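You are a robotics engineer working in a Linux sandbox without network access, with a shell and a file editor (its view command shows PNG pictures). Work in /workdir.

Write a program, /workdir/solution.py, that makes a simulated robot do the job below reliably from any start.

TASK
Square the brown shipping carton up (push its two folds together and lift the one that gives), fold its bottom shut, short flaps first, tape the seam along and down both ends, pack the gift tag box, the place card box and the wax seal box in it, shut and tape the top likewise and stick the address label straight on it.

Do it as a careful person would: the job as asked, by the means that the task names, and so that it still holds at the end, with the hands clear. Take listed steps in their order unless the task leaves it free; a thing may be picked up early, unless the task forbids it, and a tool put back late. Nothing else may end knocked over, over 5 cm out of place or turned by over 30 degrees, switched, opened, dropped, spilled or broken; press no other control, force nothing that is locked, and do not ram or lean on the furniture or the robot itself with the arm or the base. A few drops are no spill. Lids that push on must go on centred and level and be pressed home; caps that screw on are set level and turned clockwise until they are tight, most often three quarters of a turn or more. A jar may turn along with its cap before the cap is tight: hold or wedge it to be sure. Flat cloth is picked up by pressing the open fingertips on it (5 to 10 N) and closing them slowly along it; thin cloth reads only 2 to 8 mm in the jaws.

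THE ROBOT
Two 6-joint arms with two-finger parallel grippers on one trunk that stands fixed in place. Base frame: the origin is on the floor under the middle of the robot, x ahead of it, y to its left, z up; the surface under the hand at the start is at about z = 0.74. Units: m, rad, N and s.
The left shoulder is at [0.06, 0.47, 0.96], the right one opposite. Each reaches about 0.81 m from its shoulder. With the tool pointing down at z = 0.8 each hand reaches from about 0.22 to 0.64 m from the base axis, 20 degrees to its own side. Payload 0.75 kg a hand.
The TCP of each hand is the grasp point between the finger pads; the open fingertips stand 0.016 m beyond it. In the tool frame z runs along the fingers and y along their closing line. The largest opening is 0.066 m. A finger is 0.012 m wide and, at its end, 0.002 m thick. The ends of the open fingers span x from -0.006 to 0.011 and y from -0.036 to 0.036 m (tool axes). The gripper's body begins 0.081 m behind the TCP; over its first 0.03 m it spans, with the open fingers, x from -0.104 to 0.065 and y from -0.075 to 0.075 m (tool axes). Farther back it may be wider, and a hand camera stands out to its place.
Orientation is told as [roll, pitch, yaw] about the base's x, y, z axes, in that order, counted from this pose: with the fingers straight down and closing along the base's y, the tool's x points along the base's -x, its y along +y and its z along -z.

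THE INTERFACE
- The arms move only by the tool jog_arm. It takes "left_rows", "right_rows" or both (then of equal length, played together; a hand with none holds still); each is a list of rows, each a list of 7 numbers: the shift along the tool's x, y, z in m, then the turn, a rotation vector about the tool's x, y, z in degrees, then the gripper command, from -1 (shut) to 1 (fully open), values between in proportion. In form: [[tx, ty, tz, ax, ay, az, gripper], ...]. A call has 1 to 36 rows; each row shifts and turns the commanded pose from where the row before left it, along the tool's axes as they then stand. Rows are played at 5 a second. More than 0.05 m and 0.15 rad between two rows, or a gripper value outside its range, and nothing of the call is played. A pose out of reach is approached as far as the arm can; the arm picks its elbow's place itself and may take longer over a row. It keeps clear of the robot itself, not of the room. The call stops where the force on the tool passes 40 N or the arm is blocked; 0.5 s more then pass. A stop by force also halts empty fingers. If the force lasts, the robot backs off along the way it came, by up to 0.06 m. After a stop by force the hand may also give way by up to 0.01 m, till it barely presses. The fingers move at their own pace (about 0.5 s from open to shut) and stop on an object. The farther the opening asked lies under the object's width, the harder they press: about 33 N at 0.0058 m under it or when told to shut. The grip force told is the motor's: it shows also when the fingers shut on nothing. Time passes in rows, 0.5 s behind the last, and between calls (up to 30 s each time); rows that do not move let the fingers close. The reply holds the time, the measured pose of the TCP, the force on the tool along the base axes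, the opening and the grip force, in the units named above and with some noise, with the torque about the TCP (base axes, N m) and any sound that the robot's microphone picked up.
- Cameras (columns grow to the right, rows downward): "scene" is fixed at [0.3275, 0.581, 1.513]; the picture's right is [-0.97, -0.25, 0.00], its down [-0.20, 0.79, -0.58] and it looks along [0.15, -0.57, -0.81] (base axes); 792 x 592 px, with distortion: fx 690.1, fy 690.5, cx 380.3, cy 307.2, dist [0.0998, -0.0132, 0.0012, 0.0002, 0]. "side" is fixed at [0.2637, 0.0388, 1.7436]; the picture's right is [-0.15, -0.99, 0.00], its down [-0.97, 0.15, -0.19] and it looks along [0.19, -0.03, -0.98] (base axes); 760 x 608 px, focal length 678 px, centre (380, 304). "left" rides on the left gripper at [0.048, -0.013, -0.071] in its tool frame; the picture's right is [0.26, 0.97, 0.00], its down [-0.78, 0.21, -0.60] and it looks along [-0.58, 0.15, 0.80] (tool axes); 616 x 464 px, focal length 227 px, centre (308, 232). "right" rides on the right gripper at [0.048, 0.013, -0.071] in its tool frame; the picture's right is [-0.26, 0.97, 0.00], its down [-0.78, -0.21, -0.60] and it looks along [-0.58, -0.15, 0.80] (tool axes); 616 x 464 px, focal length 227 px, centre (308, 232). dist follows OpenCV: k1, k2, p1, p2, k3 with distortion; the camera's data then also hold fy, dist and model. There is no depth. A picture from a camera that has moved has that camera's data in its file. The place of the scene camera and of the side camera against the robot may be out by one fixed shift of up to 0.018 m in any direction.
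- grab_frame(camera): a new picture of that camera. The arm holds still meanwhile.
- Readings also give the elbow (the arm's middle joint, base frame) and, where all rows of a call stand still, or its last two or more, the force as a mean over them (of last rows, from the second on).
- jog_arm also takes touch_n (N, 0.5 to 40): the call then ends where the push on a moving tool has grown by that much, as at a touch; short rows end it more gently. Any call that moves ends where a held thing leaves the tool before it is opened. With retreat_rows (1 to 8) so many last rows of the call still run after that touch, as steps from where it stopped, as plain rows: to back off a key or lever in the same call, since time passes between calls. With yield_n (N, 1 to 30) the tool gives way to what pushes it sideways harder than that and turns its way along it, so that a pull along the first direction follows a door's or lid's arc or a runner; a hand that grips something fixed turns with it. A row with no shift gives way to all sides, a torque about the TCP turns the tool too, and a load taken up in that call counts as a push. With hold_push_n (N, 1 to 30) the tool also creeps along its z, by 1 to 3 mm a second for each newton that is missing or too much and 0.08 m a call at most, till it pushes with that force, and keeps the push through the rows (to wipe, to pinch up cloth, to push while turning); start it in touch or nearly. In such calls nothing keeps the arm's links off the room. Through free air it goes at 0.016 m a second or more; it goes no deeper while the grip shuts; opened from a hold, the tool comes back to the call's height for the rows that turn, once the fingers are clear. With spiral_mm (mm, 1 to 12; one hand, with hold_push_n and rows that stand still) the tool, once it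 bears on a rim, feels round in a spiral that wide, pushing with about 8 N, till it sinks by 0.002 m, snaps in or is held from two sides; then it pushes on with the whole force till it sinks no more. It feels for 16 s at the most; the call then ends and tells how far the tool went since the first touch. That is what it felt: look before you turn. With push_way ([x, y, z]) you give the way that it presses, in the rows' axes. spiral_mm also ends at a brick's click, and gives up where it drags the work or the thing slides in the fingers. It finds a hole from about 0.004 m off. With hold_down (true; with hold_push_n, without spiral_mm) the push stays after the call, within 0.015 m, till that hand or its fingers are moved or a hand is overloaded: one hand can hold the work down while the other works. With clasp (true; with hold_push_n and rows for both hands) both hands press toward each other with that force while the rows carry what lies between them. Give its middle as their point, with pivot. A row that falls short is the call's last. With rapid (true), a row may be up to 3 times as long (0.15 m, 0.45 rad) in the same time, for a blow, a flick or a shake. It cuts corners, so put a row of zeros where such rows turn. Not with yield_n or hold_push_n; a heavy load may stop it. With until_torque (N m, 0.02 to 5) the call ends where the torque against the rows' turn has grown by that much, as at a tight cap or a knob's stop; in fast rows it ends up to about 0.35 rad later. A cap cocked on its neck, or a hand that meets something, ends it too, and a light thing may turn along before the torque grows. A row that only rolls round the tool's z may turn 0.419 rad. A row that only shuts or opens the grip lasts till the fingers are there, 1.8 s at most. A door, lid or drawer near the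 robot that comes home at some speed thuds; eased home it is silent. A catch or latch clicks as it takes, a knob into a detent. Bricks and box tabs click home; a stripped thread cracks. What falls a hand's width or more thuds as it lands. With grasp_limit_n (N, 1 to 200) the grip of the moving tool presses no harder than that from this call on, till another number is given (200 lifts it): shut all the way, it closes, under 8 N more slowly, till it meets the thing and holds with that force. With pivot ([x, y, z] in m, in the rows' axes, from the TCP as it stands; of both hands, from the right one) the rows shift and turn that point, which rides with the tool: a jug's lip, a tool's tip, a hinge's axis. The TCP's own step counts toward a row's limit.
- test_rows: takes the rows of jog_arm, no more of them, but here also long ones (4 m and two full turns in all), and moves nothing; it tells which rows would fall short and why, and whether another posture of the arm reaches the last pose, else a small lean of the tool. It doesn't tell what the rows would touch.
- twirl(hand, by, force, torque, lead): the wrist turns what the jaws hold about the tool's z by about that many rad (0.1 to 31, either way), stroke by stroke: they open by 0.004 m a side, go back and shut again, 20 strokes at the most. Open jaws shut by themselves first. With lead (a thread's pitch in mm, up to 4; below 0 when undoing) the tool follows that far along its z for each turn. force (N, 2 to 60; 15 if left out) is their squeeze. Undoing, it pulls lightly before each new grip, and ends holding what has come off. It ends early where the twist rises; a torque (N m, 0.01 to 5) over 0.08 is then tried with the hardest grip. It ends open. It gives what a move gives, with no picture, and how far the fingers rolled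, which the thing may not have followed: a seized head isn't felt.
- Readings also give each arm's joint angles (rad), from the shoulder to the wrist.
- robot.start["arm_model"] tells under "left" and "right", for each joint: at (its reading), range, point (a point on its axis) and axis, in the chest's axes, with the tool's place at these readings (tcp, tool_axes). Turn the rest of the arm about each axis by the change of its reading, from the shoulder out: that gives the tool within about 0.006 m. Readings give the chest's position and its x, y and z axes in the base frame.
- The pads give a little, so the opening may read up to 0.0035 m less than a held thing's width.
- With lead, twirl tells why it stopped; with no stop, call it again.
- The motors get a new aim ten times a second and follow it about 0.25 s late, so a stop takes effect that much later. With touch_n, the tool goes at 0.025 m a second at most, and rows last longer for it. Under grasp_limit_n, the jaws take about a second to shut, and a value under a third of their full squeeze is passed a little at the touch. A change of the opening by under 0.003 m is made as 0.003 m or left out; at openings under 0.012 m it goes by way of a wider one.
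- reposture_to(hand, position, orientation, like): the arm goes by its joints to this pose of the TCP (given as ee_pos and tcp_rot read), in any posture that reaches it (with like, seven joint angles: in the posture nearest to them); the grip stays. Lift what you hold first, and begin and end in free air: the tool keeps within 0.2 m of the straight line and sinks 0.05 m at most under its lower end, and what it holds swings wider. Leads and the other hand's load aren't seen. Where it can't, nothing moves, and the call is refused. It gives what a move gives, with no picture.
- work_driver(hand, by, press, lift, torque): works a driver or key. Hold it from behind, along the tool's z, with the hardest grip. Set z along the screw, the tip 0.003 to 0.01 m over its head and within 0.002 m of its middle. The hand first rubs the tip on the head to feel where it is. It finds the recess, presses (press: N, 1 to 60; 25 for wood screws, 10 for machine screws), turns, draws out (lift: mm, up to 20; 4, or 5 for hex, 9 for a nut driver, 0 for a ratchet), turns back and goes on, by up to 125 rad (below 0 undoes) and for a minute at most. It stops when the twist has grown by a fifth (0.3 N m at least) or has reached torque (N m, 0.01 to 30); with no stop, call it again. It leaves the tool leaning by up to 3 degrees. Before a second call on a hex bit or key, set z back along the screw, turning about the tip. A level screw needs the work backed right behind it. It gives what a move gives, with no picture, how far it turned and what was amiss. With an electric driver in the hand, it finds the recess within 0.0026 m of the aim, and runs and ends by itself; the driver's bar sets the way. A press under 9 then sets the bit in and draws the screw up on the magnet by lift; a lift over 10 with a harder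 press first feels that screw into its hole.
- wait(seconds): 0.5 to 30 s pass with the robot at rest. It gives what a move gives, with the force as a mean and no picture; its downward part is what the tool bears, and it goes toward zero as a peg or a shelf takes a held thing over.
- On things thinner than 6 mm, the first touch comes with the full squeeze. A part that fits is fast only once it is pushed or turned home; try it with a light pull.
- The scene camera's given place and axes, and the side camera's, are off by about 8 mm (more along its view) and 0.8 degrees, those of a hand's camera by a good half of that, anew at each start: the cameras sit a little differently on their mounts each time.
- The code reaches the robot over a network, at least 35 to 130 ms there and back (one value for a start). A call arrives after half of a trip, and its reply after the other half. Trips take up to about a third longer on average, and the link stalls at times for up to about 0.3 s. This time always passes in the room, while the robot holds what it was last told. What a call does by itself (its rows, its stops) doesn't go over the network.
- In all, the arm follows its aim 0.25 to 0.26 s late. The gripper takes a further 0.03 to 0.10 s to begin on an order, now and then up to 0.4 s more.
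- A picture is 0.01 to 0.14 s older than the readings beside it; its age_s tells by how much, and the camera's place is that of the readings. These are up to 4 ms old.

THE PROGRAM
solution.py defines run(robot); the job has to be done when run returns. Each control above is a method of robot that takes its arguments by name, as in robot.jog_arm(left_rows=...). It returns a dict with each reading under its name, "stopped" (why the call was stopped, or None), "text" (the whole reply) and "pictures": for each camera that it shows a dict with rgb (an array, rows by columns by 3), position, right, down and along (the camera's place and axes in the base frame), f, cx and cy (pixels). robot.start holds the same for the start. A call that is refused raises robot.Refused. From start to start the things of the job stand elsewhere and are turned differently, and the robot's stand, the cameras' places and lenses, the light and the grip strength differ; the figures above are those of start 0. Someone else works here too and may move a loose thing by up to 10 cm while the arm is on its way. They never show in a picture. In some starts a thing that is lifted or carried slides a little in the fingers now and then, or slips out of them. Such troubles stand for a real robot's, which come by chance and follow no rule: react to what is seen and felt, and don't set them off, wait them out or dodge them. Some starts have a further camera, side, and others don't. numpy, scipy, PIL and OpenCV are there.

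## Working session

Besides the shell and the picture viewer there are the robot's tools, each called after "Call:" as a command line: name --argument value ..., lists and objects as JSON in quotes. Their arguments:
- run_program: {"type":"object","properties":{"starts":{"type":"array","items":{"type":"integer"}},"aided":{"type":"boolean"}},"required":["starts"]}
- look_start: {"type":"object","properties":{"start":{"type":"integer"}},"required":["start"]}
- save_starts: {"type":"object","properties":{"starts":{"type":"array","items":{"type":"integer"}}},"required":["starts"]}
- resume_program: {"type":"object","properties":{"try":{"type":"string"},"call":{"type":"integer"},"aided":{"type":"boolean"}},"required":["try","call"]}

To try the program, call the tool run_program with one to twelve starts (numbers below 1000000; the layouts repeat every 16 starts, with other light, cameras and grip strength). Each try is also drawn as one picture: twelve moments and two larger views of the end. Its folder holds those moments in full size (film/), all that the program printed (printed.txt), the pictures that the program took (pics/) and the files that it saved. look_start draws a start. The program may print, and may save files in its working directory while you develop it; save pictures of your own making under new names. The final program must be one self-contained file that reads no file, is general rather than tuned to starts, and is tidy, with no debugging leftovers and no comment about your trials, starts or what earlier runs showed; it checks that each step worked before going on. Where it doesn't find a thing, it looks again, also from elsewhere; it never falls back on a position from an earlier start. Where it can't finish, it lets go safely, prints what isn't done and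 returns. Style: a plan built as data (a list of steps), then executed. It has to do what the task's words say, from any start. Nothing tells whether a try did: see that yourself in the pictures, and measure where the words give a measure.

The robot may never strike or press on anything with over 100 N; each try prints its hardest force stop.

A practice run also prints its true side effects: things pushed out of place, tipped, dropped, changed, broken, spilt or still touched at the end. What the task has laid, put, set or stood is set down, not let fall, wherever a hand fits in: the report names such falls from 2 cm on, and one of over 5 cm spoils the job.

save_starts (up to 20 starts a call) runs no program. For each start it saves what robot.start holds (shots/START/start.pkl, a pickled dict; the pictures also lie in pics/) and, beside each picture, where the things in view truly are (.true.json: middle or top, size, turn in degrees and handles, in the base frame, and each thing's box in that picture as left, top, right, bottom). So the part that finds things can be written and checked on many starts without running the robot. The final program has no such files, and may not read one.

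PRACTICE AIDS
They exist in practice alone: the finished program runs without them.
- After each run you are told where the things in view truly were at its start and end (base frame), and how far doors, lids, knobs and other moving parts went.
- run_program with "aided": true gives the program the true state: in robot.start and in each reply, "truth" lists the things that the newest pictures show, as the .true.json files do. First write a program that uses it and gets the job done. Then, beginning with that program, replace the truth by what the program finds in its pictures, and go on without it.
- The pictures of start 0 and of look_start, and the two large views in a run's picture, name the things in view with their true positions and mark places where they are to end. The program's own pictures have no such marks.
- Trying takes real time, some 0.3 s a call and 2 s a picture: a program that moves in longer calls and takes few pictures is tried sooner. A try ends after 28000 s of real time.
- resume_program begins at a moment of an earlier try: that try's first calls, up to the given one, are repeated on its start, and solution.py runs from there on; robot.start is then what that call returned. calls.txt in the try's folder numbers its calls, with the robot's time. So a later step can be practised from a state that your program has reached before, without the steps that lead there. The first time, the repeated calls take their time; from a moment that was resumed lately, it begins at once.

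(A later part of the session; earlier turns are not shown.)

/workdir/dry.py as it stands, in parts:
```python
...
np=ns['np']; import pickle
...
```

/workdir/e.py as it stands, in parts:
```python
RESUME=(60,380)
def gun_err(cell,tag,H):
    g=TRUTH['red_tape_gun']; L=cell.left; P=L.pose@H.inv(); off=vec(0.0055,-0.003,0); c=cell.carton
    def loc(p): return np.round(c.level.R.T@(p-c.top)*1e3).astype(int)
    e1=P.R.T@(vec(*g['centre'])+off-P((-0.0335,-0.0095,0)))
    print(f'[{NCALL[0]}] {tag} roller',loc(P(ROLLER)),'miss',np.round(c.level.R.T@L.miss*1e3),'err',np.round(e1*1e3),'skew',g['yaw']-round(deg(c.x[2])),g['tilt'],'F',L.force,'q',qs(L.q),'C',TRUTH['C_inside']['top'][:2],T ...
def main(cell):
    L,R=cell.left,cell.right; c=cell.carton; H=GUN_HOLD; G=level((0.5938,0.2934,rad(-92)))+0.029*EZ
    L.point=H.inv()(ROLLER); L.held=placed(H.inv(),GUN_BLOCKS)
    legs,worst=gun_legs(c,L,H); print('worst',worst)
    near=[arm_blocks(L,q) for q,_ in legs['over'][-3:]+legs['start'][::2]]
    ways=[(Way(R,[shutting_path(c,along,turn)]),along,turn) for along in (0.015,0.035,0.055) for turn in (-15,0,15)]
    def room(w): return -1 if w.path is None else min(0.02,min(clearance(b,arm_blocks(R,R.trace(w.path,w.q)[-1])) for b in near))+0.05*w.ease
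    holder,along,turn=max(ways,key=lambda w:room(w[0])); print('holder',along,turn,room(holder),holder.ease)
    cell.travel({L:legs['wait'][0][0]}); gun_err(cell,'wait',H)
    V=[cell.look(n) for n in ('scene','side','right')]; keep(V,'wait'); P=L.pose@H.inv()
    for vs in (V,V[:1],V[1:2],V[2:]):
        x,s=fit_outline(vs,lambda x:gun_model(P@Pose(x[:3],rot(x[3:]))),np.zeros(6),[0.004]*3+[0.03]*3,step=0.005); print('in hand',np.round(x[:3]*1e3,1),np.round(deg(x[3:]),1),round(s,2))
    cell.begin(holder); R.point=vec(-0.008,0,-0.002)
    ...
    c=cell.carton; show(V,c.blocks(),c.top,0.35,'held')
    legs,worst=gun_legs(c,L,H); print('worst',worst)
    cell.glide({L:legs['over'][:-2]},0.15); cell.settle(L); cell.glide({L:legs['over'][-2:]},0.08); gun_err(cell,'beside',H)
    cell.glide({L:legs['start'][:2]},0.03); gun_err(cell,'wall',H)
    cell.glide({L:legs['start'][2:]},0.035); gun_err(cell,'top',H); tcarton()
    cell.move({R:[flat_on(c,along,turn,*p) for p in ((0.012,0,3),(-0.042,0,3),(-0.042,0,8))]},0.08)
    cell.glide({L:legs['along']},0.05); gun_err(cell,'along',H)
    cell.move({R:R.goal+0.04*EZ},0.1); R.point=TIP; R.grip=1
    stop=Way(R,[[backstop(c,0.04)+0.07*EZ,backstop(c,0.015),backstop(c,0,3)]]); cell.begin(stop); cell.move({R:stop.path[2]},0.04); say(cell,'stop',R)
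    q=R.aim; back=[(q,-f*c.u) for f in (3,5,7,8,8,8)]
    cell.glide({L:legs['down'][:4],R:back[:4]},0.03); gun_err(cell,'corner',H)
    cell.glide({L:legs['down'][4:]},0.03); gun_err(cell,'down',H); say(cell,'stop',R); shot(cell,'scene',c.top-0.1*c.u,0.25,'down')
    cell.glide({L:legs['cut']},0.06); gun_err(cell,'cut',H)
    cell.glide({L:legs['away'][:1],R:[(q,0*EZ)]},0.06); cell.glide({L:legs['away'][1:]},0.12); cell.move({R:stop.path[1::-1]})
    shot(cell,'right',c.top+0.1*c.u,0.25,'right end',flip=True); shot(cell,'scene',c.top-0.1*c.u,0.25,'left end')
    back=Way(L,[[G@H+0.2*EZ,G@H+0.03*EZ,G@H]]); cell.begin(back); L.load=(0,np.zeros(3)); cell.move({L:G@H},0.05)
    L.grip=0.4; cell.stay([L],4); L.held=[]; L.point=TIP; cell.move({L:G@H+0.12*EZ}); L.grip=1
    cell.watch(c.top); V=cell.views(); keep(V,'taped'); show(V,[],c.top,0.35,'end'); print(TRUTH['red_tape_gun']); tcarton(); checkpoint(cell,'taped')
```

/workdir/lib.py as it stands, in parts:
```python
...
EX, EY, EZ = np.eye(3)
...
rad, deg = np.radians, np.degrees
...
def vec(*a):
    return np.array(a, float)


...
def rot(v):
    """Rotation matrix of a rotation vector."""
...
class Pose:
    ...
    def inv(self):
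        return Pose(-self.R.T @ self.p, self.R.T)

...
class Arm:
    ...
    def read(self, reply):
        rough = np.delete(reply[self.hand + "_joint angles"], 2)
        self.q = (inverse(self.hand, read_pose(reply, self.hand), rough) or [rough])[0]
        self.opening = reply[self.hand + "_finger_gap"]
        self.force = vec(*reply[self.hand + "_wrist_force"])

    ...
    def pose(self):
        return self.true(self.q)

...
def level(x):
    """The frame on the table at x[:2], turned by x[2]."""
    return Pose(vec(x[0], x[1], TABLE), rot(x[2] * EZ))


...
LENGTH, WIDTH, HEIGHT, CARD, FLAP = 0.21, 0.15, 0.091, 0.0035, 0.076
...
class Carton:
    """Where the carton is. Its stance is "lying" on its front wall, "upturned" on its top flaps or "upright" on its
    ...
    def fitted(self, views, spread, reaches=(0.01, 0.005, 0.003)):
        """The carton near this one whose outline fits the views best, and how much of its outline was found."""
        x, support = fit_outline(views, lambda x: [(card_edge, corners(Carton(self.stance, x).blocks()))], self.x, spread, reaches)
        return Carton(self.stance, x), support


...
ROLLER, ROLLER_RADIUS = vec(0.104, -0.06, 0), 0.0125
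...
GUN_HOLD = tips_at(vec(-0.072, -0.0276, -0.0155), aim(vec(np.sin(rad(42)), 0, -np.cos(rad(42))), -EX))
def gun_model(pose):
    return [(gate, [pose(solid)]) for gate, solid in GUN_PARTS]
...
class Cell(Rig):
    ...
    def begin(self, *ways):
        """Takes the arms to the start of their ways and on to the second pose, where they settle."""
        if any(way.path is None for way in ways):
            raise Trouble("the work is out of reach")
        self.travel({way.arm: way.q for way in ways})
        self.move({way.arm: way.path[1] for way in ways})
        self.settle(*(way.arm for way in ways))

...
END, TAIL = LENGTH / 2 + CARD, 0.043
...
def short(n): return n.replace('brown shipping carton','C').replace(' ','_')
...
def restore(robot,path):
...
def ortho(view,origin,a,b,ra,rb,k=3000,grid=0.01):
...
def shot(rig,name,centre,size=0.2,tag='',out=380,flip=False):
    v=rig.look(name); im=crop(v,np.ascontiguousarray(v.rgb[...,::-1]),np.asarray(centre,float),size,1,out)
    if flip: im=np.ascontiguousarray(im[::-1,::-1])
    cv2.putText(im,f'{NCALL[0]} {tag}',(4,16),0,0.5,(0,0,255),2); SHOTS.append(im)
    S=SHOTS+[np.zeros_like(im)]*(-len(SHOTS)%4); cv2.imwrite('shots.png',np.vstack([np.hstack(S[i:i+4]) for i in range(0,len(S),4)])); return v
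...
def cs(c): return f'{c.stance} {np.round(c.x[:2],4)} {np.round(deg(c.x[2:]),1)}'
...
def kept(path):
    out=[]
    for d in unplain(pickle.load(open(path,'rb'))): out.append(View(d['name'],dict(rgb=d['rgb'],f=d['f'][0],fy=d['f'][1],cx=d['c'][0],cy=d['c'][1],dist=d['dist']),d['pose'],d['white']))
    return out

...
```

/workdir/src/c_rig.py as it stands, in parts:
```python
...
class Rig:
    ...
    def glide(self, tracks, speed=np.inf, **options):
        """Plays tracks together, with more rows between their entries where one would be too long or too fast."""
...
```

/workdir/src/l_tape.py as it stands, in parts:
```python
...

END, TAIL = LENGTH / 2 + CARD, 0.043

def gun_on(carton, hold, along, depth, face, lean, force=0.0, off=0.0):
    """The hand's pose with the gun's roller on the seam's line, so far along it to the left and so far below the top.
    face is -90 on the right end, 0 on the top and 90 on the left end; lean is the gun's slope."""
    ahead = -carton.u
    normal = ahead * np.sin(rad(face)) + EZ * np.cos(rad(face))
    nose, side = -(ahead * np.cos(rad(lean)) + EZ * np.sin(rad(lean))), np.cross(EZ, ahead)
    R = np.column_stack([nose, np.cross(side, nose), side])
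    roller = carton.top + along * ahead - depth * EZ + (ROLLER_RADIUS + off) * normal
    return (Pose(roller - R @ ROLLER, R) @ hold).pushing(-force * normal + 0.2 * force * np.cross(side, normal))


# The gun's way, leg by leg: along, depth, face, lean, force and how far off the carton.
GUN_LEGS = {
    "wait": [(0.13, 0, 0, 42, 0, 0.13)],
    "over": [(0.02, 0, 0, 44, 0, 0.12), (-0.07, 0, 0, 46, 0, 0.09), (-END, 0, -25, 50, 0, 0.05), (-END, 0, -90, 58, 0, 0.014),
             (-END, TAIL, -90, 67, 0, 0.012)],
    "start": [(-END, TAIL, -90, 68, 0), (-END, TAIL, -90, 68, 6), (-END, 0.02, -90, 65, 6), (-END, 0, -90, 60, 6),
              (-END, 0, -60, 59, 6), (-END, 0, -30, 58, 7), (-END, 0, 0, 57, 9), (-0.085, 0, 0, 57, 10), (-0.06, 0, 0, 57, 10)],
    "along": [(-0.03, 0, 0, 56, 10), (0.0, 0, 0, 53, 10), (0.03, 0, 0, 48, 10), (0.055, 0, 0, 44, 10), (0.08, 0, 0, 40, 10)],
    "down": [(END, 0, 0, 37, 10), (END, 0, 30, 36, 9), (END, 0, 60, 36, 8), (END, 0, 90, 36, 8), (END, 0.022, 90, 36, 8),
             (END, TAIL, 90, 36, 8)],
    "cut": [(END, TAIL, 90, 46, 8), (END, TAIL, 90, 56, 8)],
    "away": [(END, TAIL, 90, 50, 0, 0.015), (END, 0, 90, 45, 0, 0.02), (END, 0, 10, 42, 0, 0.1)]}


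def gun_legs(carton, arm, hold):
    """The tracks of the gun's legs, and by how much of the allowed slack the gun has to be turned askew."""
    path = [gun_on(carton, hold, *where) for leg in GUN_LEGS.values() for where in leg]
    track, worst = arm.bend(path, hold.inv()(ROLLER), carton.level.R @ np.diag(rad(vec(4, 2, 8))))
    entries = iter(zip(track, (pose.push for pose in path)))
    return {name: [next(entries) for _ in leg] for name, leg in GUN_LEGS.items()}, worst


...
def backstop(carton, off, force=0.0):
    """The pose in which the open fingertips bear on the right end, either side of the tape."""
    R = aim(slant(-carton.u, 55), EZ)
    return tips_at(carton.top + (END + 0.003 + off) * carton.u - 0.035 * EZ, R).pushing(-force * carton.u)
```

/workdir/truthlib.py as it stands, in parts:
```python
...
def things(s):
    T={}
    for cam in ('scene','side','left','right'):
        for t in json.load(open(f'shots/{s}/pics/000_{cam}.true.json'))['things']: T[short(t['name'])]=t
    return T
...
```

```bash
cd /workdir && W=220 ./last
```

```text
## runs/061_start15
worst 0.6640756228049631
holder 0.035 0 0.03432326628533882 0.2864653257067764
[381] wait roller [-128   -1  144] miss [ 2. -1.  2.] err [-1.  1. -1.] skew 2.0 90 F [ 4.7 -7.5 -1.4] q [ 58 -28 125 -58  44 -52] C [0.407, 0.009] -75.0
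in hand [-1.4 -1.9 -2.6] [ 2.  -0.7 -0.2] 0.23
in hand [ 0.2 -2.7 -2.2] [ 1.7 -1.  -0.2] 0.2
in hand [-2.9  0.9 -1.9] [ 1.1 -0.7  0.4] 0.52
in hand [0. 0. 0.] [0. 0. 0.] 0.0
[388 t=572.4] hold r tip[0.417 0.044 0.843] e[-1.9  0.4  3.5] r[ 0.3 -0.3 -0.5] F[ -4.3 -11.4  20.2] gap0.0
     [0.407, 0.009, 0.748] -75.0 backT=90 backW=93 frontB=90 frontT=90 leftT=90 leftW=87 rightB=90 rightT=90 rightW=87
upright [0.4136 0.0064] [-75.6  92.9  90.   90.   90.   90. ] 0.597678916827853
worst 0.6813547586722819
[394] beside roller [134  -1 -41] miss [ 1. -1.  2.] err [-3.  2. -2.] skew -2.0 91 F [-5.7 14.9 -5. ] q [ 67  49  44 -49  63 -77] C [0.407, 0.009] -75.0
[395] wall roller [122   0 -43] miss [ 1.  0. -0.] err [-3.  2. -2.] skew -1.0 91 F [  7.5 -21.4  -1.7] q [ 67  49  44 -48  65 -78] C [0.407, 0.009] -75.0
[396]   >> ['heard: rip, rip']
[396] top roller [58  0  7] miss [-2. -0. -5.] err [-2.  5. -1.] skew 0.0 90 F [  4.5 -12.6   2.6] q [ 65  22  85 -58  51 -55] C [0.407, 0.009] -75.0
     [0.407, 0.009, 0.748] -75.0 backT=90 backW=92 frontT=90 leftT=90 leftW=88 rightT=90 rightW=88
[398]   >> ['heard: rip, rip, rip']
[398] along roller [-84   2   4] miss [-4.  2. -8.] err [-2.  4. -2.] skew 1.0 90 F [ 3.7 -7.6 -1.5] q [ 58  -8 137 -98  35  -2] C [0.407, 0.009] -75.0
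[403 t=601.7] stop r tip[ 0.44  -0.1    0.799] e[-1.6  1.9 -0.5] r[-0.1  0.1  0.3] F[-7.1 -7.2  4.5] gap0.066
[404]   >> ['heard: rip']
[404] corner roller [-104   -5   10] miss [17. -5. 10.] err [-1.  2. -2.] skew 1.0 90 F [0.9 1.2 3.6] q [  55  -13  149 -120   37   25] C [0.407, 0.009] -75.0
[405]   >> ['heard: rip']
[405] down roller [-88   2  -9] miss [33.  2. 34.] err [-3.  6. -2.] skew 4.0 85 F [-2.1  5.1  8.1] q [  59   -4  149 -119   45   38] C [0.407, 0.009] -75.0
[405 t=606.8] stop r tip[ 0.432 -0.088  0.8  ] e[-8.8 13.6  0.9] r[0.4 0.3 0.9] F[-1.  -3.5  2.3] gap0.066
[407]   >> ['heard: rip']
[407] cut roller [-77  -2  -6] miss [44. -2. 37.] err [-4.  7. -2.] skew -2.0 87 F [-2.8  7.2  9.1] q [ 59  -5 135 -95  35  -6] C [0.407, 0.009] -75.0
[408]   >> ['heard: rip']
[409]   >> ['heard: snap']
{'name': 'red tape gun', 'centre': [0.582, 0.325, 0.769], 'size': [0.307, 0.125, 0.058], 'yaw': -92.0, 'tilt': 0, 'foot_top_z': [0.74, 0.798], 'handles': [[0.568, 0.419, 0.769]], 'call': 418}
     [0.407, 0.009, 0.748] -75.0 backT=90 backW=92 frontT=90 leftT=90 leftW=88 rightT=90 rightW=88
== checkpoint taped call 423 t=633.9
```

View /workdir/v/s.png

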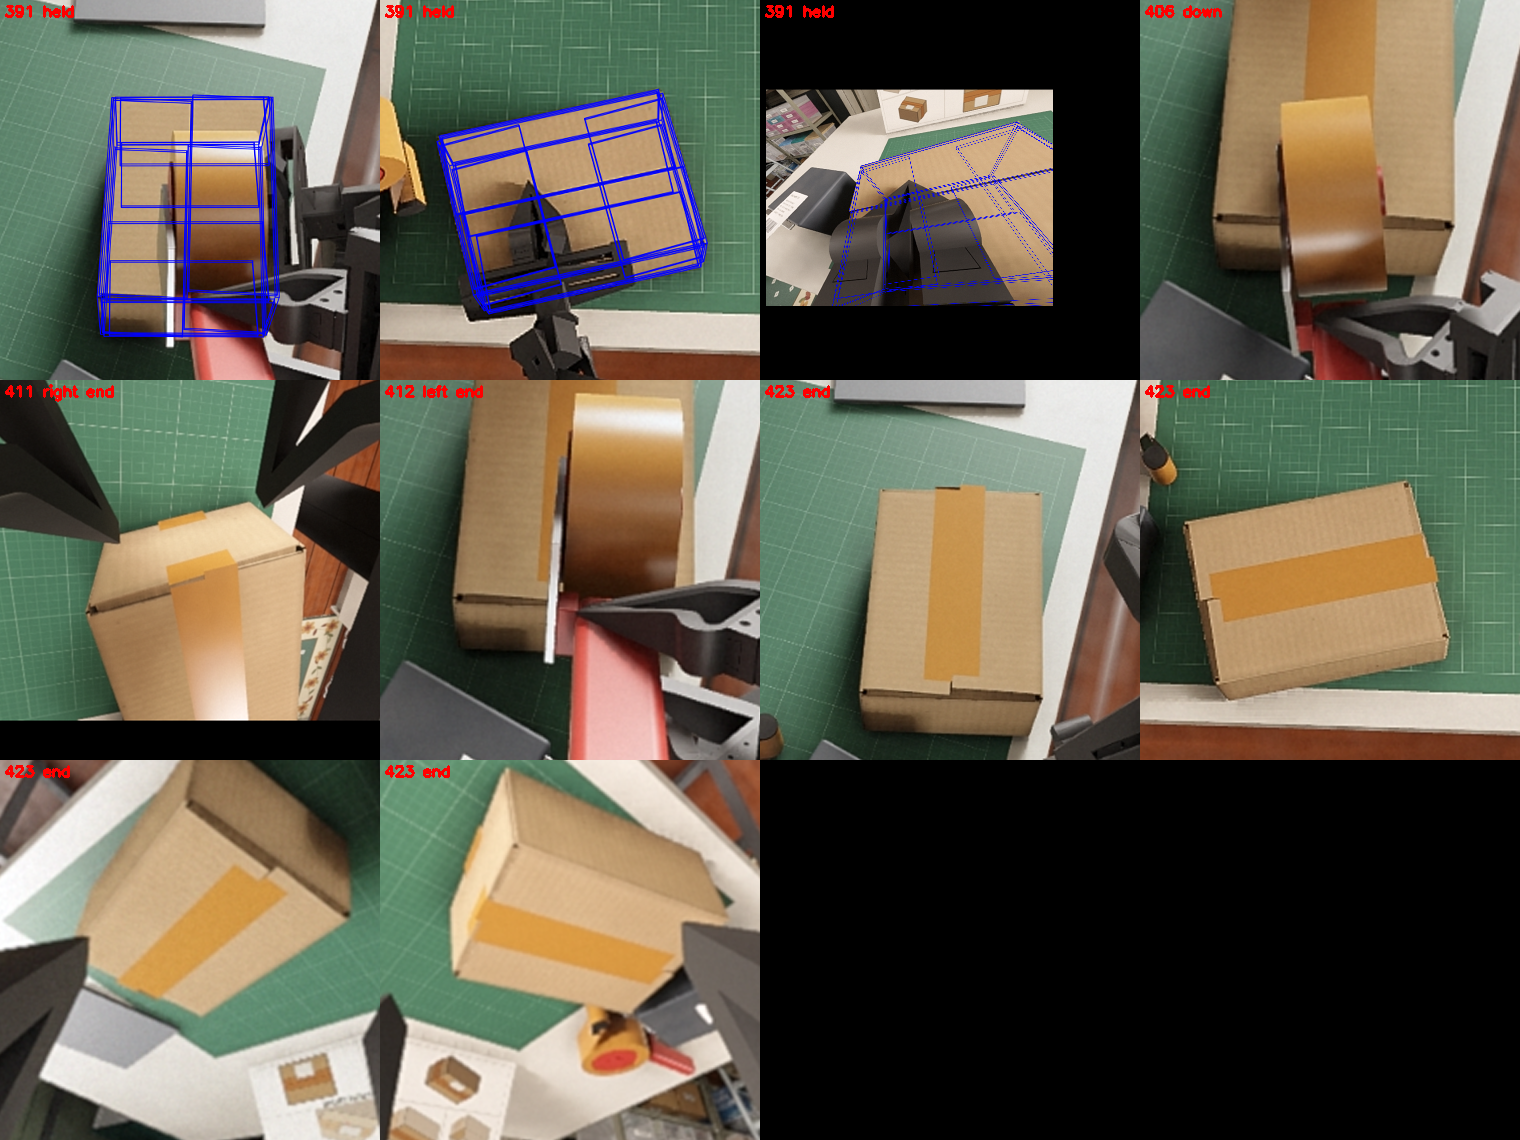

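```bash
cd /workdir && cat > t.py <<'E'
exec(open('lib.py').read())
V=kept('runs/061_start15/views_taped.pkl')
c,s=Carton('upright',np.r_[0.405,0.018,rad(-77),rad(92.5),[np.pi/2]*4]).fitted(V,np.r_[0.01,0.01,0.05,0.01,[0.0]*4]); print(cs(c),s)
a=ortho(V[3],c.top+END*c.u,c.w,EZ,(-0.09,0.09),(-0.11,0.02),3000)
b=ortho(V[1],c.top,c.u,c.w,(-0.125,0.125),(-0.065,0.065),3000)
st=pickle.load(open('shots/15/start.pkl','rb'))
im=cv2.imread('runs/061_start15/im/391_right.png')[0:140,300:616]; im=cv2.resize(im,None,fx=4,fy=4,interpolation=cv2.INTER_CUBIC)
top=np.hstack([a[:389],b[:389]]); im=cv2.copyMakeBorder(im,0,0,0,top.shape[1]-im.shape[1],0)
im2=cv2.imread('runs/044_start15/im/185_right.png')[0:160,270:616]; im2=cv2.resize(im2,None,fx=3.5,fy=3.5,interpolation=cv2.INTER_CUBIC); im2=cv2.copyMakeBorder(im2,0,0,0,top.shape[1]-im2.shape[1],0)
cv2.imwrite('v/a.png',np.vstack([top,im2]))
E
python3 t.py
```

```text
upright [0.4044 0.0207] [-77.   92.4  90.   90.   90.   90. ] 0.7097826086956521
```

View /workdir/v/a.png

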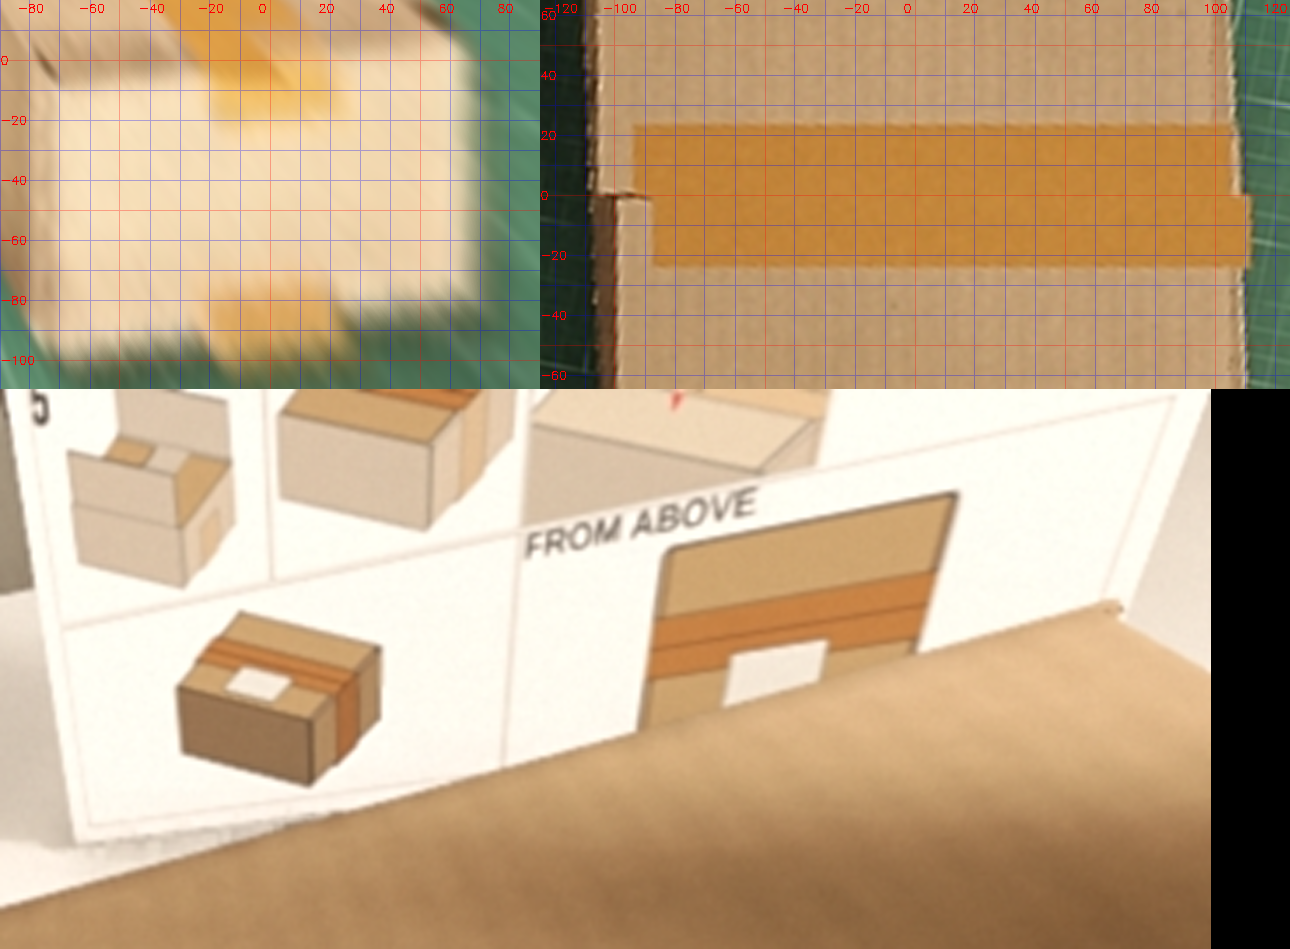

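```bash
cd /workdir
python3 - <<'E'
s=open('src/l_tape.py').read()
a=s.index('GUN_LEGS = {'); b=s.index('def gun_legs')
s=s[:a]+'''GUN_LEGS = {
    "wait": [(0.13, 0, 0, 42, 0, 0.13)],
    "over": [(0.02, 0, 0, 44, 0, 0.12), (-0.07, 0, 0, 46, 0, 0.09), (-END, 0, -25, 50, 0, 0.05), (-END, 0, -90, 60, 0, 0.014),
             (-END, TAIL, -90, 71, 0, 0.012)],
    "start": [(-END, TAIL, -90, 72, 0), (-END, TAIL, -90, 72, 7, -0.002), (-END, 0.025, -90, 68, 7, -0.002), (-END, 0, -90, 62, 6, -0.001),
              (-END, 0, -60, 60, 6), (-END, 0, -30, 58, 7), (-END, 0, 0, 57, 8), (-0.085, 0, 0, 57, 9), (-0.06, 0, 0, 57, 9)],
    "along": [(-0.03, 0, 0, 56, 9), (0.0, 0, 0, 53, 9), (0.03, 0, 0, 48, 9), (0.055, 0, 0, 44, 9), (0.08, 0, 0, 40, 9)],
    "edge": [(END, 0, 0, 37, 9), (END + 0.008, 0.002, 0, 36, 8), (END + 0.014, 0.008, 0, 35, 7)],
    "down": [(END, 0.008, 90, 35, 3), (END, 0.01, 90, 35, 8), (END, 0.03, 90, 35, 8), (END, TAIL, 90, 35, 8)],
    "cut": [(END, TAIL, 90, 45, 8), (END, TAIL, 90, 56, 8)],
    "away": [(END, TAIL, 90, 50, 0, 0.015), (END, 0, 90, 45, 0, 0.02), (END, 0, 10, 42, 0, 0.1)]}


'''+s[b:]
s=s.replace('(ROLLER_RADIUS + off) * normal','(ROLLER_RADIUS + off - GUN_GIVE * force) * normal').replace('END, TAIL = LENGTH / 2 + CARD, 0.043','END, TAIL, GUN_GIVE = LENGTH / 2 + CARD, 0.05, 0.0006')
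open('src/l_tape.py','w').write(s)
s=open('e.py').read()
s=s.replace('RESUME=(60,380)','RESUME=(61,391)')
a=s.index("    legs,worst=gun_legs(c,L,H); print('worst',worst)\n    near"); b=s.index("    legs,worst=gun_legs(c,L,H); print('worst',worst)\n    cell.glide")
s=s[:a]+"    along,turn=0.035,0; c=cell.things['carton']=Carton('upright',np.r_[0.4136,0.0064,rad(vec(-75.6,92.9,90,90,90,90))])\n"+s[b:]
s=s.replace("backstop(c,0,3)]]); cell.begin(stop)","backstop(c,0,1)]]); cell.begin(stop)")
s=s.replace('''    q=R.aim; back=[(q,-f*c.u) for f in (3,5,7,8,8,8)]
    cell.glide({L:legs['down'][:4],R:back[:4]},0.03); gun_err(cell,'corner',H)
    cell.glide({L:legs['down'][4:]},0.03)''','''    q=R.aim; back=[(q,-f*c.u) for f in (2,6)]
    cell.glide({L:legs['edge']},0.03); gun_err(cell,'edge',H)
    cell.glide({L:legs['down'][:2],R:back},0.03); gun_err(cell,'corner',H)
    cell.glide({L:legs['down'][2:]},0.03)''')
s=s.replace("; shot(cell,'scene',c.top-0.1*c.u,0.25,'down')","").replace("; shot(cell,'scene',c.top-0.1*c.u,0.25,'left end')","")
s=s.replace("TRUTH['C_inside']['top'][:2],TRUTH['C_inside']['yaw']","TRUTH['C']['centre'][:2],TRUTH['C']['yaw']")
open('e.py','w').write(s)
E
./mk e.py && python3 dry.py -v 2>&1 | cut -c1-150 | grep -v "^    \|^\["
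```

```text
worst 1.174750280588743
{'name': 'red tape gun', 'centre': [0.355, 0.2, 1.11], 'size': [0.307, 0.125, 0.058], 'yaw': -73.0, 'tilt': 90, 'foot_top_z': [0.96, 1.259], 'handles'
== checkpoint taped call 391 t=58.6
dry ok, t= 58.6
```

Call:
resume_program --try "061_start15" --call 391 --aided true

```text
start 15: the program ran to its end; ended at 635 s after 31 calls; force stops 0; side effects: none; picture: runs/062_start15/film.png
truly, at the start (base frame, m): brown shipping carton middle [0.482, 0.034, 0.742], turned -87.0 degrees; gift tag box middle [0.605, -0.354, 0.764], turned -165.0 degrees; brown shipping carton inside top [0.443, 0.032, 0.818], turned -87.0 degrees; place card box middle [0.462, -0.381, 0.763], turned -165.0 degrees; wax seal box middle [0.513, -0.29, 0.766], turned -165.0 degrees; address label middle [0.383, 0.266, 0.815], turned -103.0 degrees; brown shipping carton left bottom flap middle [0.401, 0.06, 0.748], turned to 0.0 degrees (shut 90.0, open 0.0); brown shipping carton front bottom flap middle [0.399, 0.029, 0.742], turned to 0.0 degrees (shut 90.0, open 0.0); brown shipping carton left wall middle [0.481, 0.064, 0.748], turned to 2.0 degrees (shut 90.0, open 0.0); label feeder middle [0.427, 0.256, 0.777], turned -103.0 degrees; brown shipping carton back bottom flap middle [0.406, -0.12, 0.751], turned to 0.0 degrees (shut 90.0, open 0.0); brown shipping carton left top flap middle [0.561, 0.068, 0.748], turned to 0.0 degrees (shut 90.0, open 0.0); brown shipping carton front top flap middle [0.566, 0.038, 0.742], turned to 0.0 degrees (shut 90.0, open 0.0); brown shipping carton back wall middle [0.49, -0.116, 0.751], turned to 178.0 degrees (shut 90.0, open 0.0); brown shipping carton back top flap middle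 [0.574, -0.112, 0.751], turned to 0.0 degrees (shut 90.0, open 0.0); red tape gun middle [0.58, 0.33, 0.769], turned -90.0 degrees
truly, at the end (base frame, m): brown shipping carton middle [0.475, 0.032, 0.787], turned -78.0 degrees; address label middle [0.383, 0.266, 0.815], turned -103.0 degrees; brown shipping carton left top flap middle [0.388, 0.08, 0.829], turned to 90.0 degrees (shut 90.0, open 0.0); brown shipping carton right top flap middle [0.413, -0.055, 0.829], turned to 90.0 degrees (shut 90.0, open 0.0); brown shipping carton left wall middle [0.378, 0.117, 0.787], turned to 87.5 degrees (shut 90.0, open 0.0); brown shipping carton back top flap middle [0.363, 0.002, 0.833], turned to 90.3 degrees (shut 90.0, open 0.0); brown shipping carton right wall middle [0.423, -0.092, 0.787], turned to 87.5 degrees (shut 90.0, open 0.0); label feeder middle [0.427, 0.256, 0.777], turned -103.0 degrees; brown shipping carton back wall middle [0.326, -0.006, 0.787], turned to 92.5 degrees (shut 90.0, open 0.0); brown shipping carton front top flap middle [0.438, 0.024, 0.833], turned to 90.3 degrees (shut 90.0, open 0.0); order board middle [0.525, -0.344, 0.744], turned -165.0 degrees
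truly, parts that move: brown shipping carton left bottom flap turns from 90 (shut) to 0 (open) degrees: 0 at the start, 0 to 0 on the way, 0 at the end; brown shipping carton front bottom flap turns from 90 (shut) to 0 (open) degrees: 0 at the start, 0 to 90 on the way, 90 at the end; brown shipping carton left wall turns from 90 (shut) to 0 (open) degrees: 2 at the start, 2 to 87.5 on the way, 87.5 at the end; brown shipping carton back bottom flap turns from 90 (shut) to 0 (open) degrees: 0 at the start, 0 to 90.1 on the way, 90 at the end; brown shipping carton left top flap turns from 90 (shut) to 0 (open) degrees: 0 at the start, 0 to 90 on the way, 90 at the end; brown shipping carton front top flap turns from 90 (shut) to 0 (open) degrees: 0 at the start, 0 to 90.3 on the way, 90.3 at the end; brown shipping carton back wall turns from 90 (shut) to 0 (open) degrees: 178 at the start, 92.5 to 178 on the way, 92.5 at the end; brown shipping carton back top flap turns from 90 (shut) to 0 (open) degrees: 0 at the start, 0 to 90.3 on the way, 90.3 at the end
```

```bash
cd /workdir && W=220 ./last
```

```text
## runs/062_start15
worst 1.174750280588743
[394] beside roller [133   0 -48] miss [-0. -0.  2.] err [-3.  2. -1.] skew -4.0 92 F [-8.1 21.  -5.5] q [ 67  50  44 -48  61 -83] C [0.482, 0.029] -76.0
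[395]   >> ['heard: rip']
[395] wall roller [119   0 -51] miss [ 4.  0. -1.] err [-2.  4. -2.] skew -4.0 91 F [ 10.9 -26.2  -5.7] q [ 67  49  44 -48  64 -82] C [0.482, 0.029] -76.0
[396]   >> ['heard: snap, rip, rip, rip']
[396] top roller [60  0  4] miss [ 0.  0. -3.] err [-3.  6. -2.] skew 0.0 90 F [  5.2 -11.1   1. ] q [ 65  22  86 -59  51 -53] C [0.482, 0.03] -76.0
     [0.407, 0.009, 0.748] -75.0 backB=90 backT=90 backW=92 frontB=90 frontT=90 leftT=90 leftW=88 rightB=90 rightT=90 rightW=88
[398]   >> ['heard: rip, rip, rip']
[398] along roller [-84   2  -1] miss [-4.  2. -8.] err [-3.  5. -2.] skew 1.0 90 F [ 3.6 -9.1 -2.7] q [  58   -7  138 -100   36    1] C [0.481, 0.031] -75.0
[403 t=601.6] stop r tip[ 0.442 -0.102  0.8  ] e[ 1.1 -0.7  0.5] r[ 0.3 -0.3 -0.2] F[-6.4 -4.1  2.4] gap0.066
[404]   >> ['heard: rip']
[404] edge roller [-122    2   -2] miss [ 0.  2. -2.] err [-2.  5. -3.] skew 2.0 90 F [ 0.3 -1.   5.6] q [  53  -13  151 -121   37   25] C [0.481, 0.031] -75.0
[405]   >> ['heard: rip']
[405] corner roller [-103   -7   -2] miss [13. -7.  8.] err [-2.  5. -2.] skew 1.0 89 F [-3.4  4.4  2.5] q [  55  -10  151 -126   40   34] C [0.475, 0.032] -78.0
[406]   >> ['heard: rip, rip']
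[406] down roller [-84   1 -16] miss [32.  1. 34.] err [-5.  8. -2.] skew 4.0 81 F [-1.6  5.6  7.3] q [  59   -1  149 -122   47   43] C [0.475, 0.032] -78.0
[406 t=607.8] stop r tip[ 0.439 -0.094  0.8  ] e[-2.8  7.1  0.3] r[ 0.5 -0.1  0. ] F[-4.7 -7.1  2.6] gap0.066
[407]   >> ['heard: rip']
[407] cut roller [-74  -2 -14] miss [42. -2. 36.] err [-5. 10. -1.] skew -4.0 83 F [-1.5  6.8  7.5] q [ 59  -4 135 -98  36  -2] C [0.475, 0.032] -78.0
[408]   >> ['heard: rip']
[409]   >> ['heard: rip, snap']
{'name': 'red tape gun', 'centre': [0.581, 0.326, 0.769], 'size': [0.307, 0.125, 0.058], 'yaw': -94.0, 'tilt': 0, 'foot_top_z': [0.74, 0.798], 'handles': [[0.57, 0.42, 0.769]], 'call': 417}
     [0.407, 0.009, 0.748] -75.0 backT=90 backW=92 frontT=90 leftT=90 leftW=88 rightT=90 rightW=88
== checkpoint taped call 422 t=634.8
```

View /workdir/v/s.png

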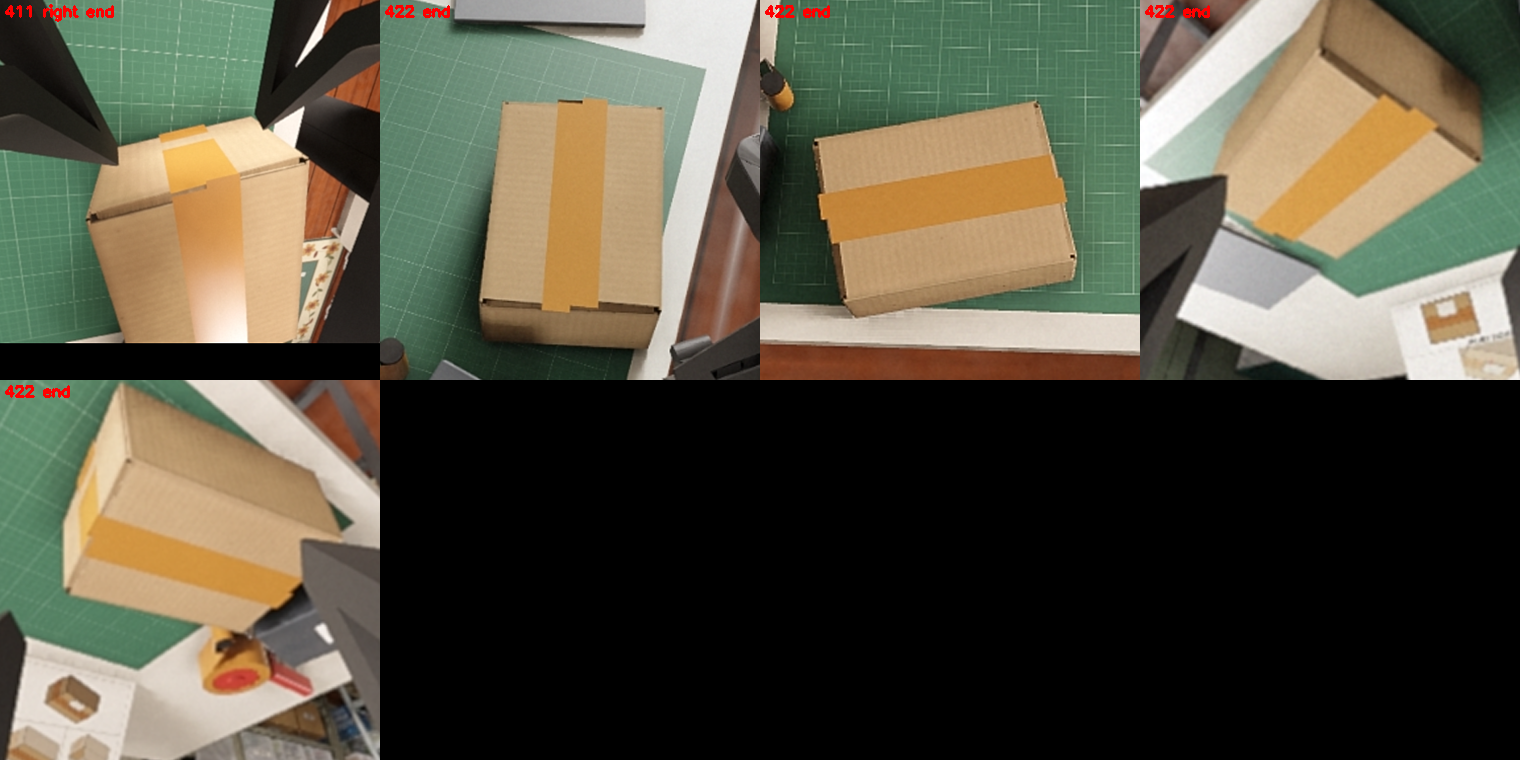

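```bash
cd /workdir && cat > t.py <<'E'
exec(open('lib.py').read())
c=Carton('upright',np.r_[0.4136,0.0064,rad(vec(-75.6,92.9,90,90,90,90))]); off=vec(0.0055,-0.003,0)
for run in (61,62):
  rig=restore(None,(run,395)); L=rig.left
  for e in pickle.load(open(f'runs/{run:03d}_start15/log.pkl','rb')):
    T={short(t['name']):t for t in e['rep'].get('truth',[])}
    if 'left' in e['hands'] and 'red_tape_gun' in T and e['n']<412:
        g=T['red_tape_gun']; L.read(e['rep']); P=L.pose@GUN_HOLD.inv(); h=vec(*g['handles'][0])-g['centre']
        hb=P.R@vec(-0.0934,-0.0173,0); a=lambda v: deg(np.arctan2(v[2],-v@c.u)); d=a(h)-a(hb)
        Rt=P.R@rot(-rad(d)*EZ); roller=vec(*g['centre'])+off+Rt@vec(0.1375,-0.0505,0); loc=lambda p: np.round(c.level.R.T@(p-c.top)*1e3).astype(int)
        print(run,e['n'],'lean',round(a(-P.R[:,0])),'+',round(d,1),'roller',loc(P(ROLLER)),loc(roller),'ff',np.round(c.level.R.T@e['arms']['left']['push']),'F',np.round(c.level.R.T@L.force),'gap',L.opening,e['rep']['left_grip_force'],e['rep'].get('heard',''))
V=kept('runs/062_start15/views_taped.pkl'); c,s=c.fitted(V,np.r_[0.01,0.01,0.05,0.01,[0.0]*4])
import glob
v=V[3]; cv2.imwrite('v/a.png',np.hstack([ortho(V[3],c.top+END*c.u,c.w,EZ,(-0.09,0.09),(-0.11,0.02),3000),cv2.resize(cv2.imread('runs/062_start15/im/411_right.png')[60:260,180:420][::-1,::-1],(468,390),interpolation=cv2.INTER_CUBIC)]))
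E
python3 t.py
```

```text
61 381 lean 42 + -0.2 roller [-128   -2  144] [-128   -1  146] ff [0. 0. 0.] F [ 8.  3. -1.] gap 0.0217 32.4 
61 392 lean 50 + -0.2 roller [135  -2  56] [136  -1  58] ff [0. 0. 0.] F [-15.  -1.  -7.] gap 0.0217 32.7 
61 393 lean 50 + -0.3 roller [138  -2  57] [140  -1  59] ff [0. 0. 0.] F [-7. -2. -5.] gap 0.0217 32.5 
61 394 lean 66 + -0.3 roller [134  -1 -41] [136   0 -38] ff [0. 0. 0.] F [-16.  -2.  -5.] gap 0.0217 32.7 
61 395 lean 68 + -0.2 roller [122   0 -43] [123   2 -40] ff [-6.  0.  1.] F [23.  2. -2.] gap 0.0217 33.2 
61 396 lean 57 + -4.6 roller [58  0  7] [72  1 14] ff [ -2.   0. -10.] F [13.  1.  3.] gap 0.0223 32.9 rip, rip
61 398 lean 42 + -4.7 roller [-85   2   4] [-73   4  14] ff [ -2.   0. -10.] F [ 8.  2. -2.] gap 0.0223 33.2 rip, rip, rip
61 404 lean 33 + -1.9 roller [-104   -5   10] [-99  -3  15] ff [ 8. -0. -2.] F [-1.  1.  4.] gap 0.0217 32.8 rip
61 405 lean 29 + -8.5 roller [-88   2  -9] [-73   7  13] ff [ 8. -0. -2.] F [-5. -1.  8.] gap 0.0239 32.9 rip
61 407 lean 45 + -9.7 roller [-77  -2  -6] [-53   0  14] ff [ 8. -0. -2.] F [-8. -1.  9.] gap 0.0239 32.7 rip
61 408 lean 44 + -13.2 roller [-111    6  -14] [-80  10  15] ff [0. 0. 0.] F [6. 2. 5.] gap 0.0251 32.5 rip
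61 409 lean 42 + 0.5 roller [-127    2  111] [-126   -1  109] ff [0. 0. 0.] F [  2.   1. -10.] gap 0.0217 32.6 snap
62 392 lean 50 + -0.4 roller [136  -2  56] [137  -1  59] ff [0. 0. 0.] F [-16.  -3.  -7.] gap 0.0217 33.1 
62 393 lean 50 + -0.3 roller [136   0  57] [137   1  59] ff [0. 0. 0.] F [-10.  -2.  -5.] gap 0.0217 33.0 
62 394 lean 69 + -0.0 roller [133   0 -48] [134   1 -45] ff [0. 0. 0.] F [-22.  -3.  -6.] gap 0.0217 33.4 
62 395 lean 70 + -1.6 roller [119   0 -51] [126   2 -48] ff [-7.  0.  1.] F [28.  4. -6.] gap 0.022 33.2 rip
62 396 lean 57 + -6.6 roller [60  0  4] [80  2 14] ff [-2.  0. -9.] F [12.  2.  1.] gap 0.0232 33.3 snap, rip, rip, rip
62 398 lean 42 + -6.8 roller [-84   2  -1] [-69   5  14] ff [-2.  0. -9.] F [10.  1. -3.] gap 0.0232 33.2 rip, rip, rip
62 404 lean 35 + -6.4 roller [-122    2   -2] [-109    5   13] ff [-1.  0. -7.] F [1. 0. 6.] gap 0.0229 33.2 rip
62 405 lean 32 + -6.5 roller [-103   -7   -2] [-90  -5  13] ff [ 8.  0. -2.] F [-5. -2.  2.] gap 0.0229 33.0 rip
62 406 lean 28 + -11.6 roller [-84   1 -16] [-65   8  15] ff [ 8.  0. -2.] F [-6. -0.  7.] gap 0.0248 33.1 rip, rip
62 407 lean 44 + -12.7 roller [-74  -2 -14] [-43  -1  15] ff [ 8.  0. -2.] F [-7.  0.  8.] gap 0.0251 32.6 rip
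62 408 lean 44 + -15.6 roller [-110    6  -21] [-75  10  14] ff [0. 0. 0.] F [6. 2. 6.] gap 0.0264 32.9 rip
62 409 lean 41 + 0.9 roller [-128    2  111] [-129   -4  109] ff [0. 0. 0.] F [  2.   2. -10.] gap 0.0217 32.9 rip, snap
```

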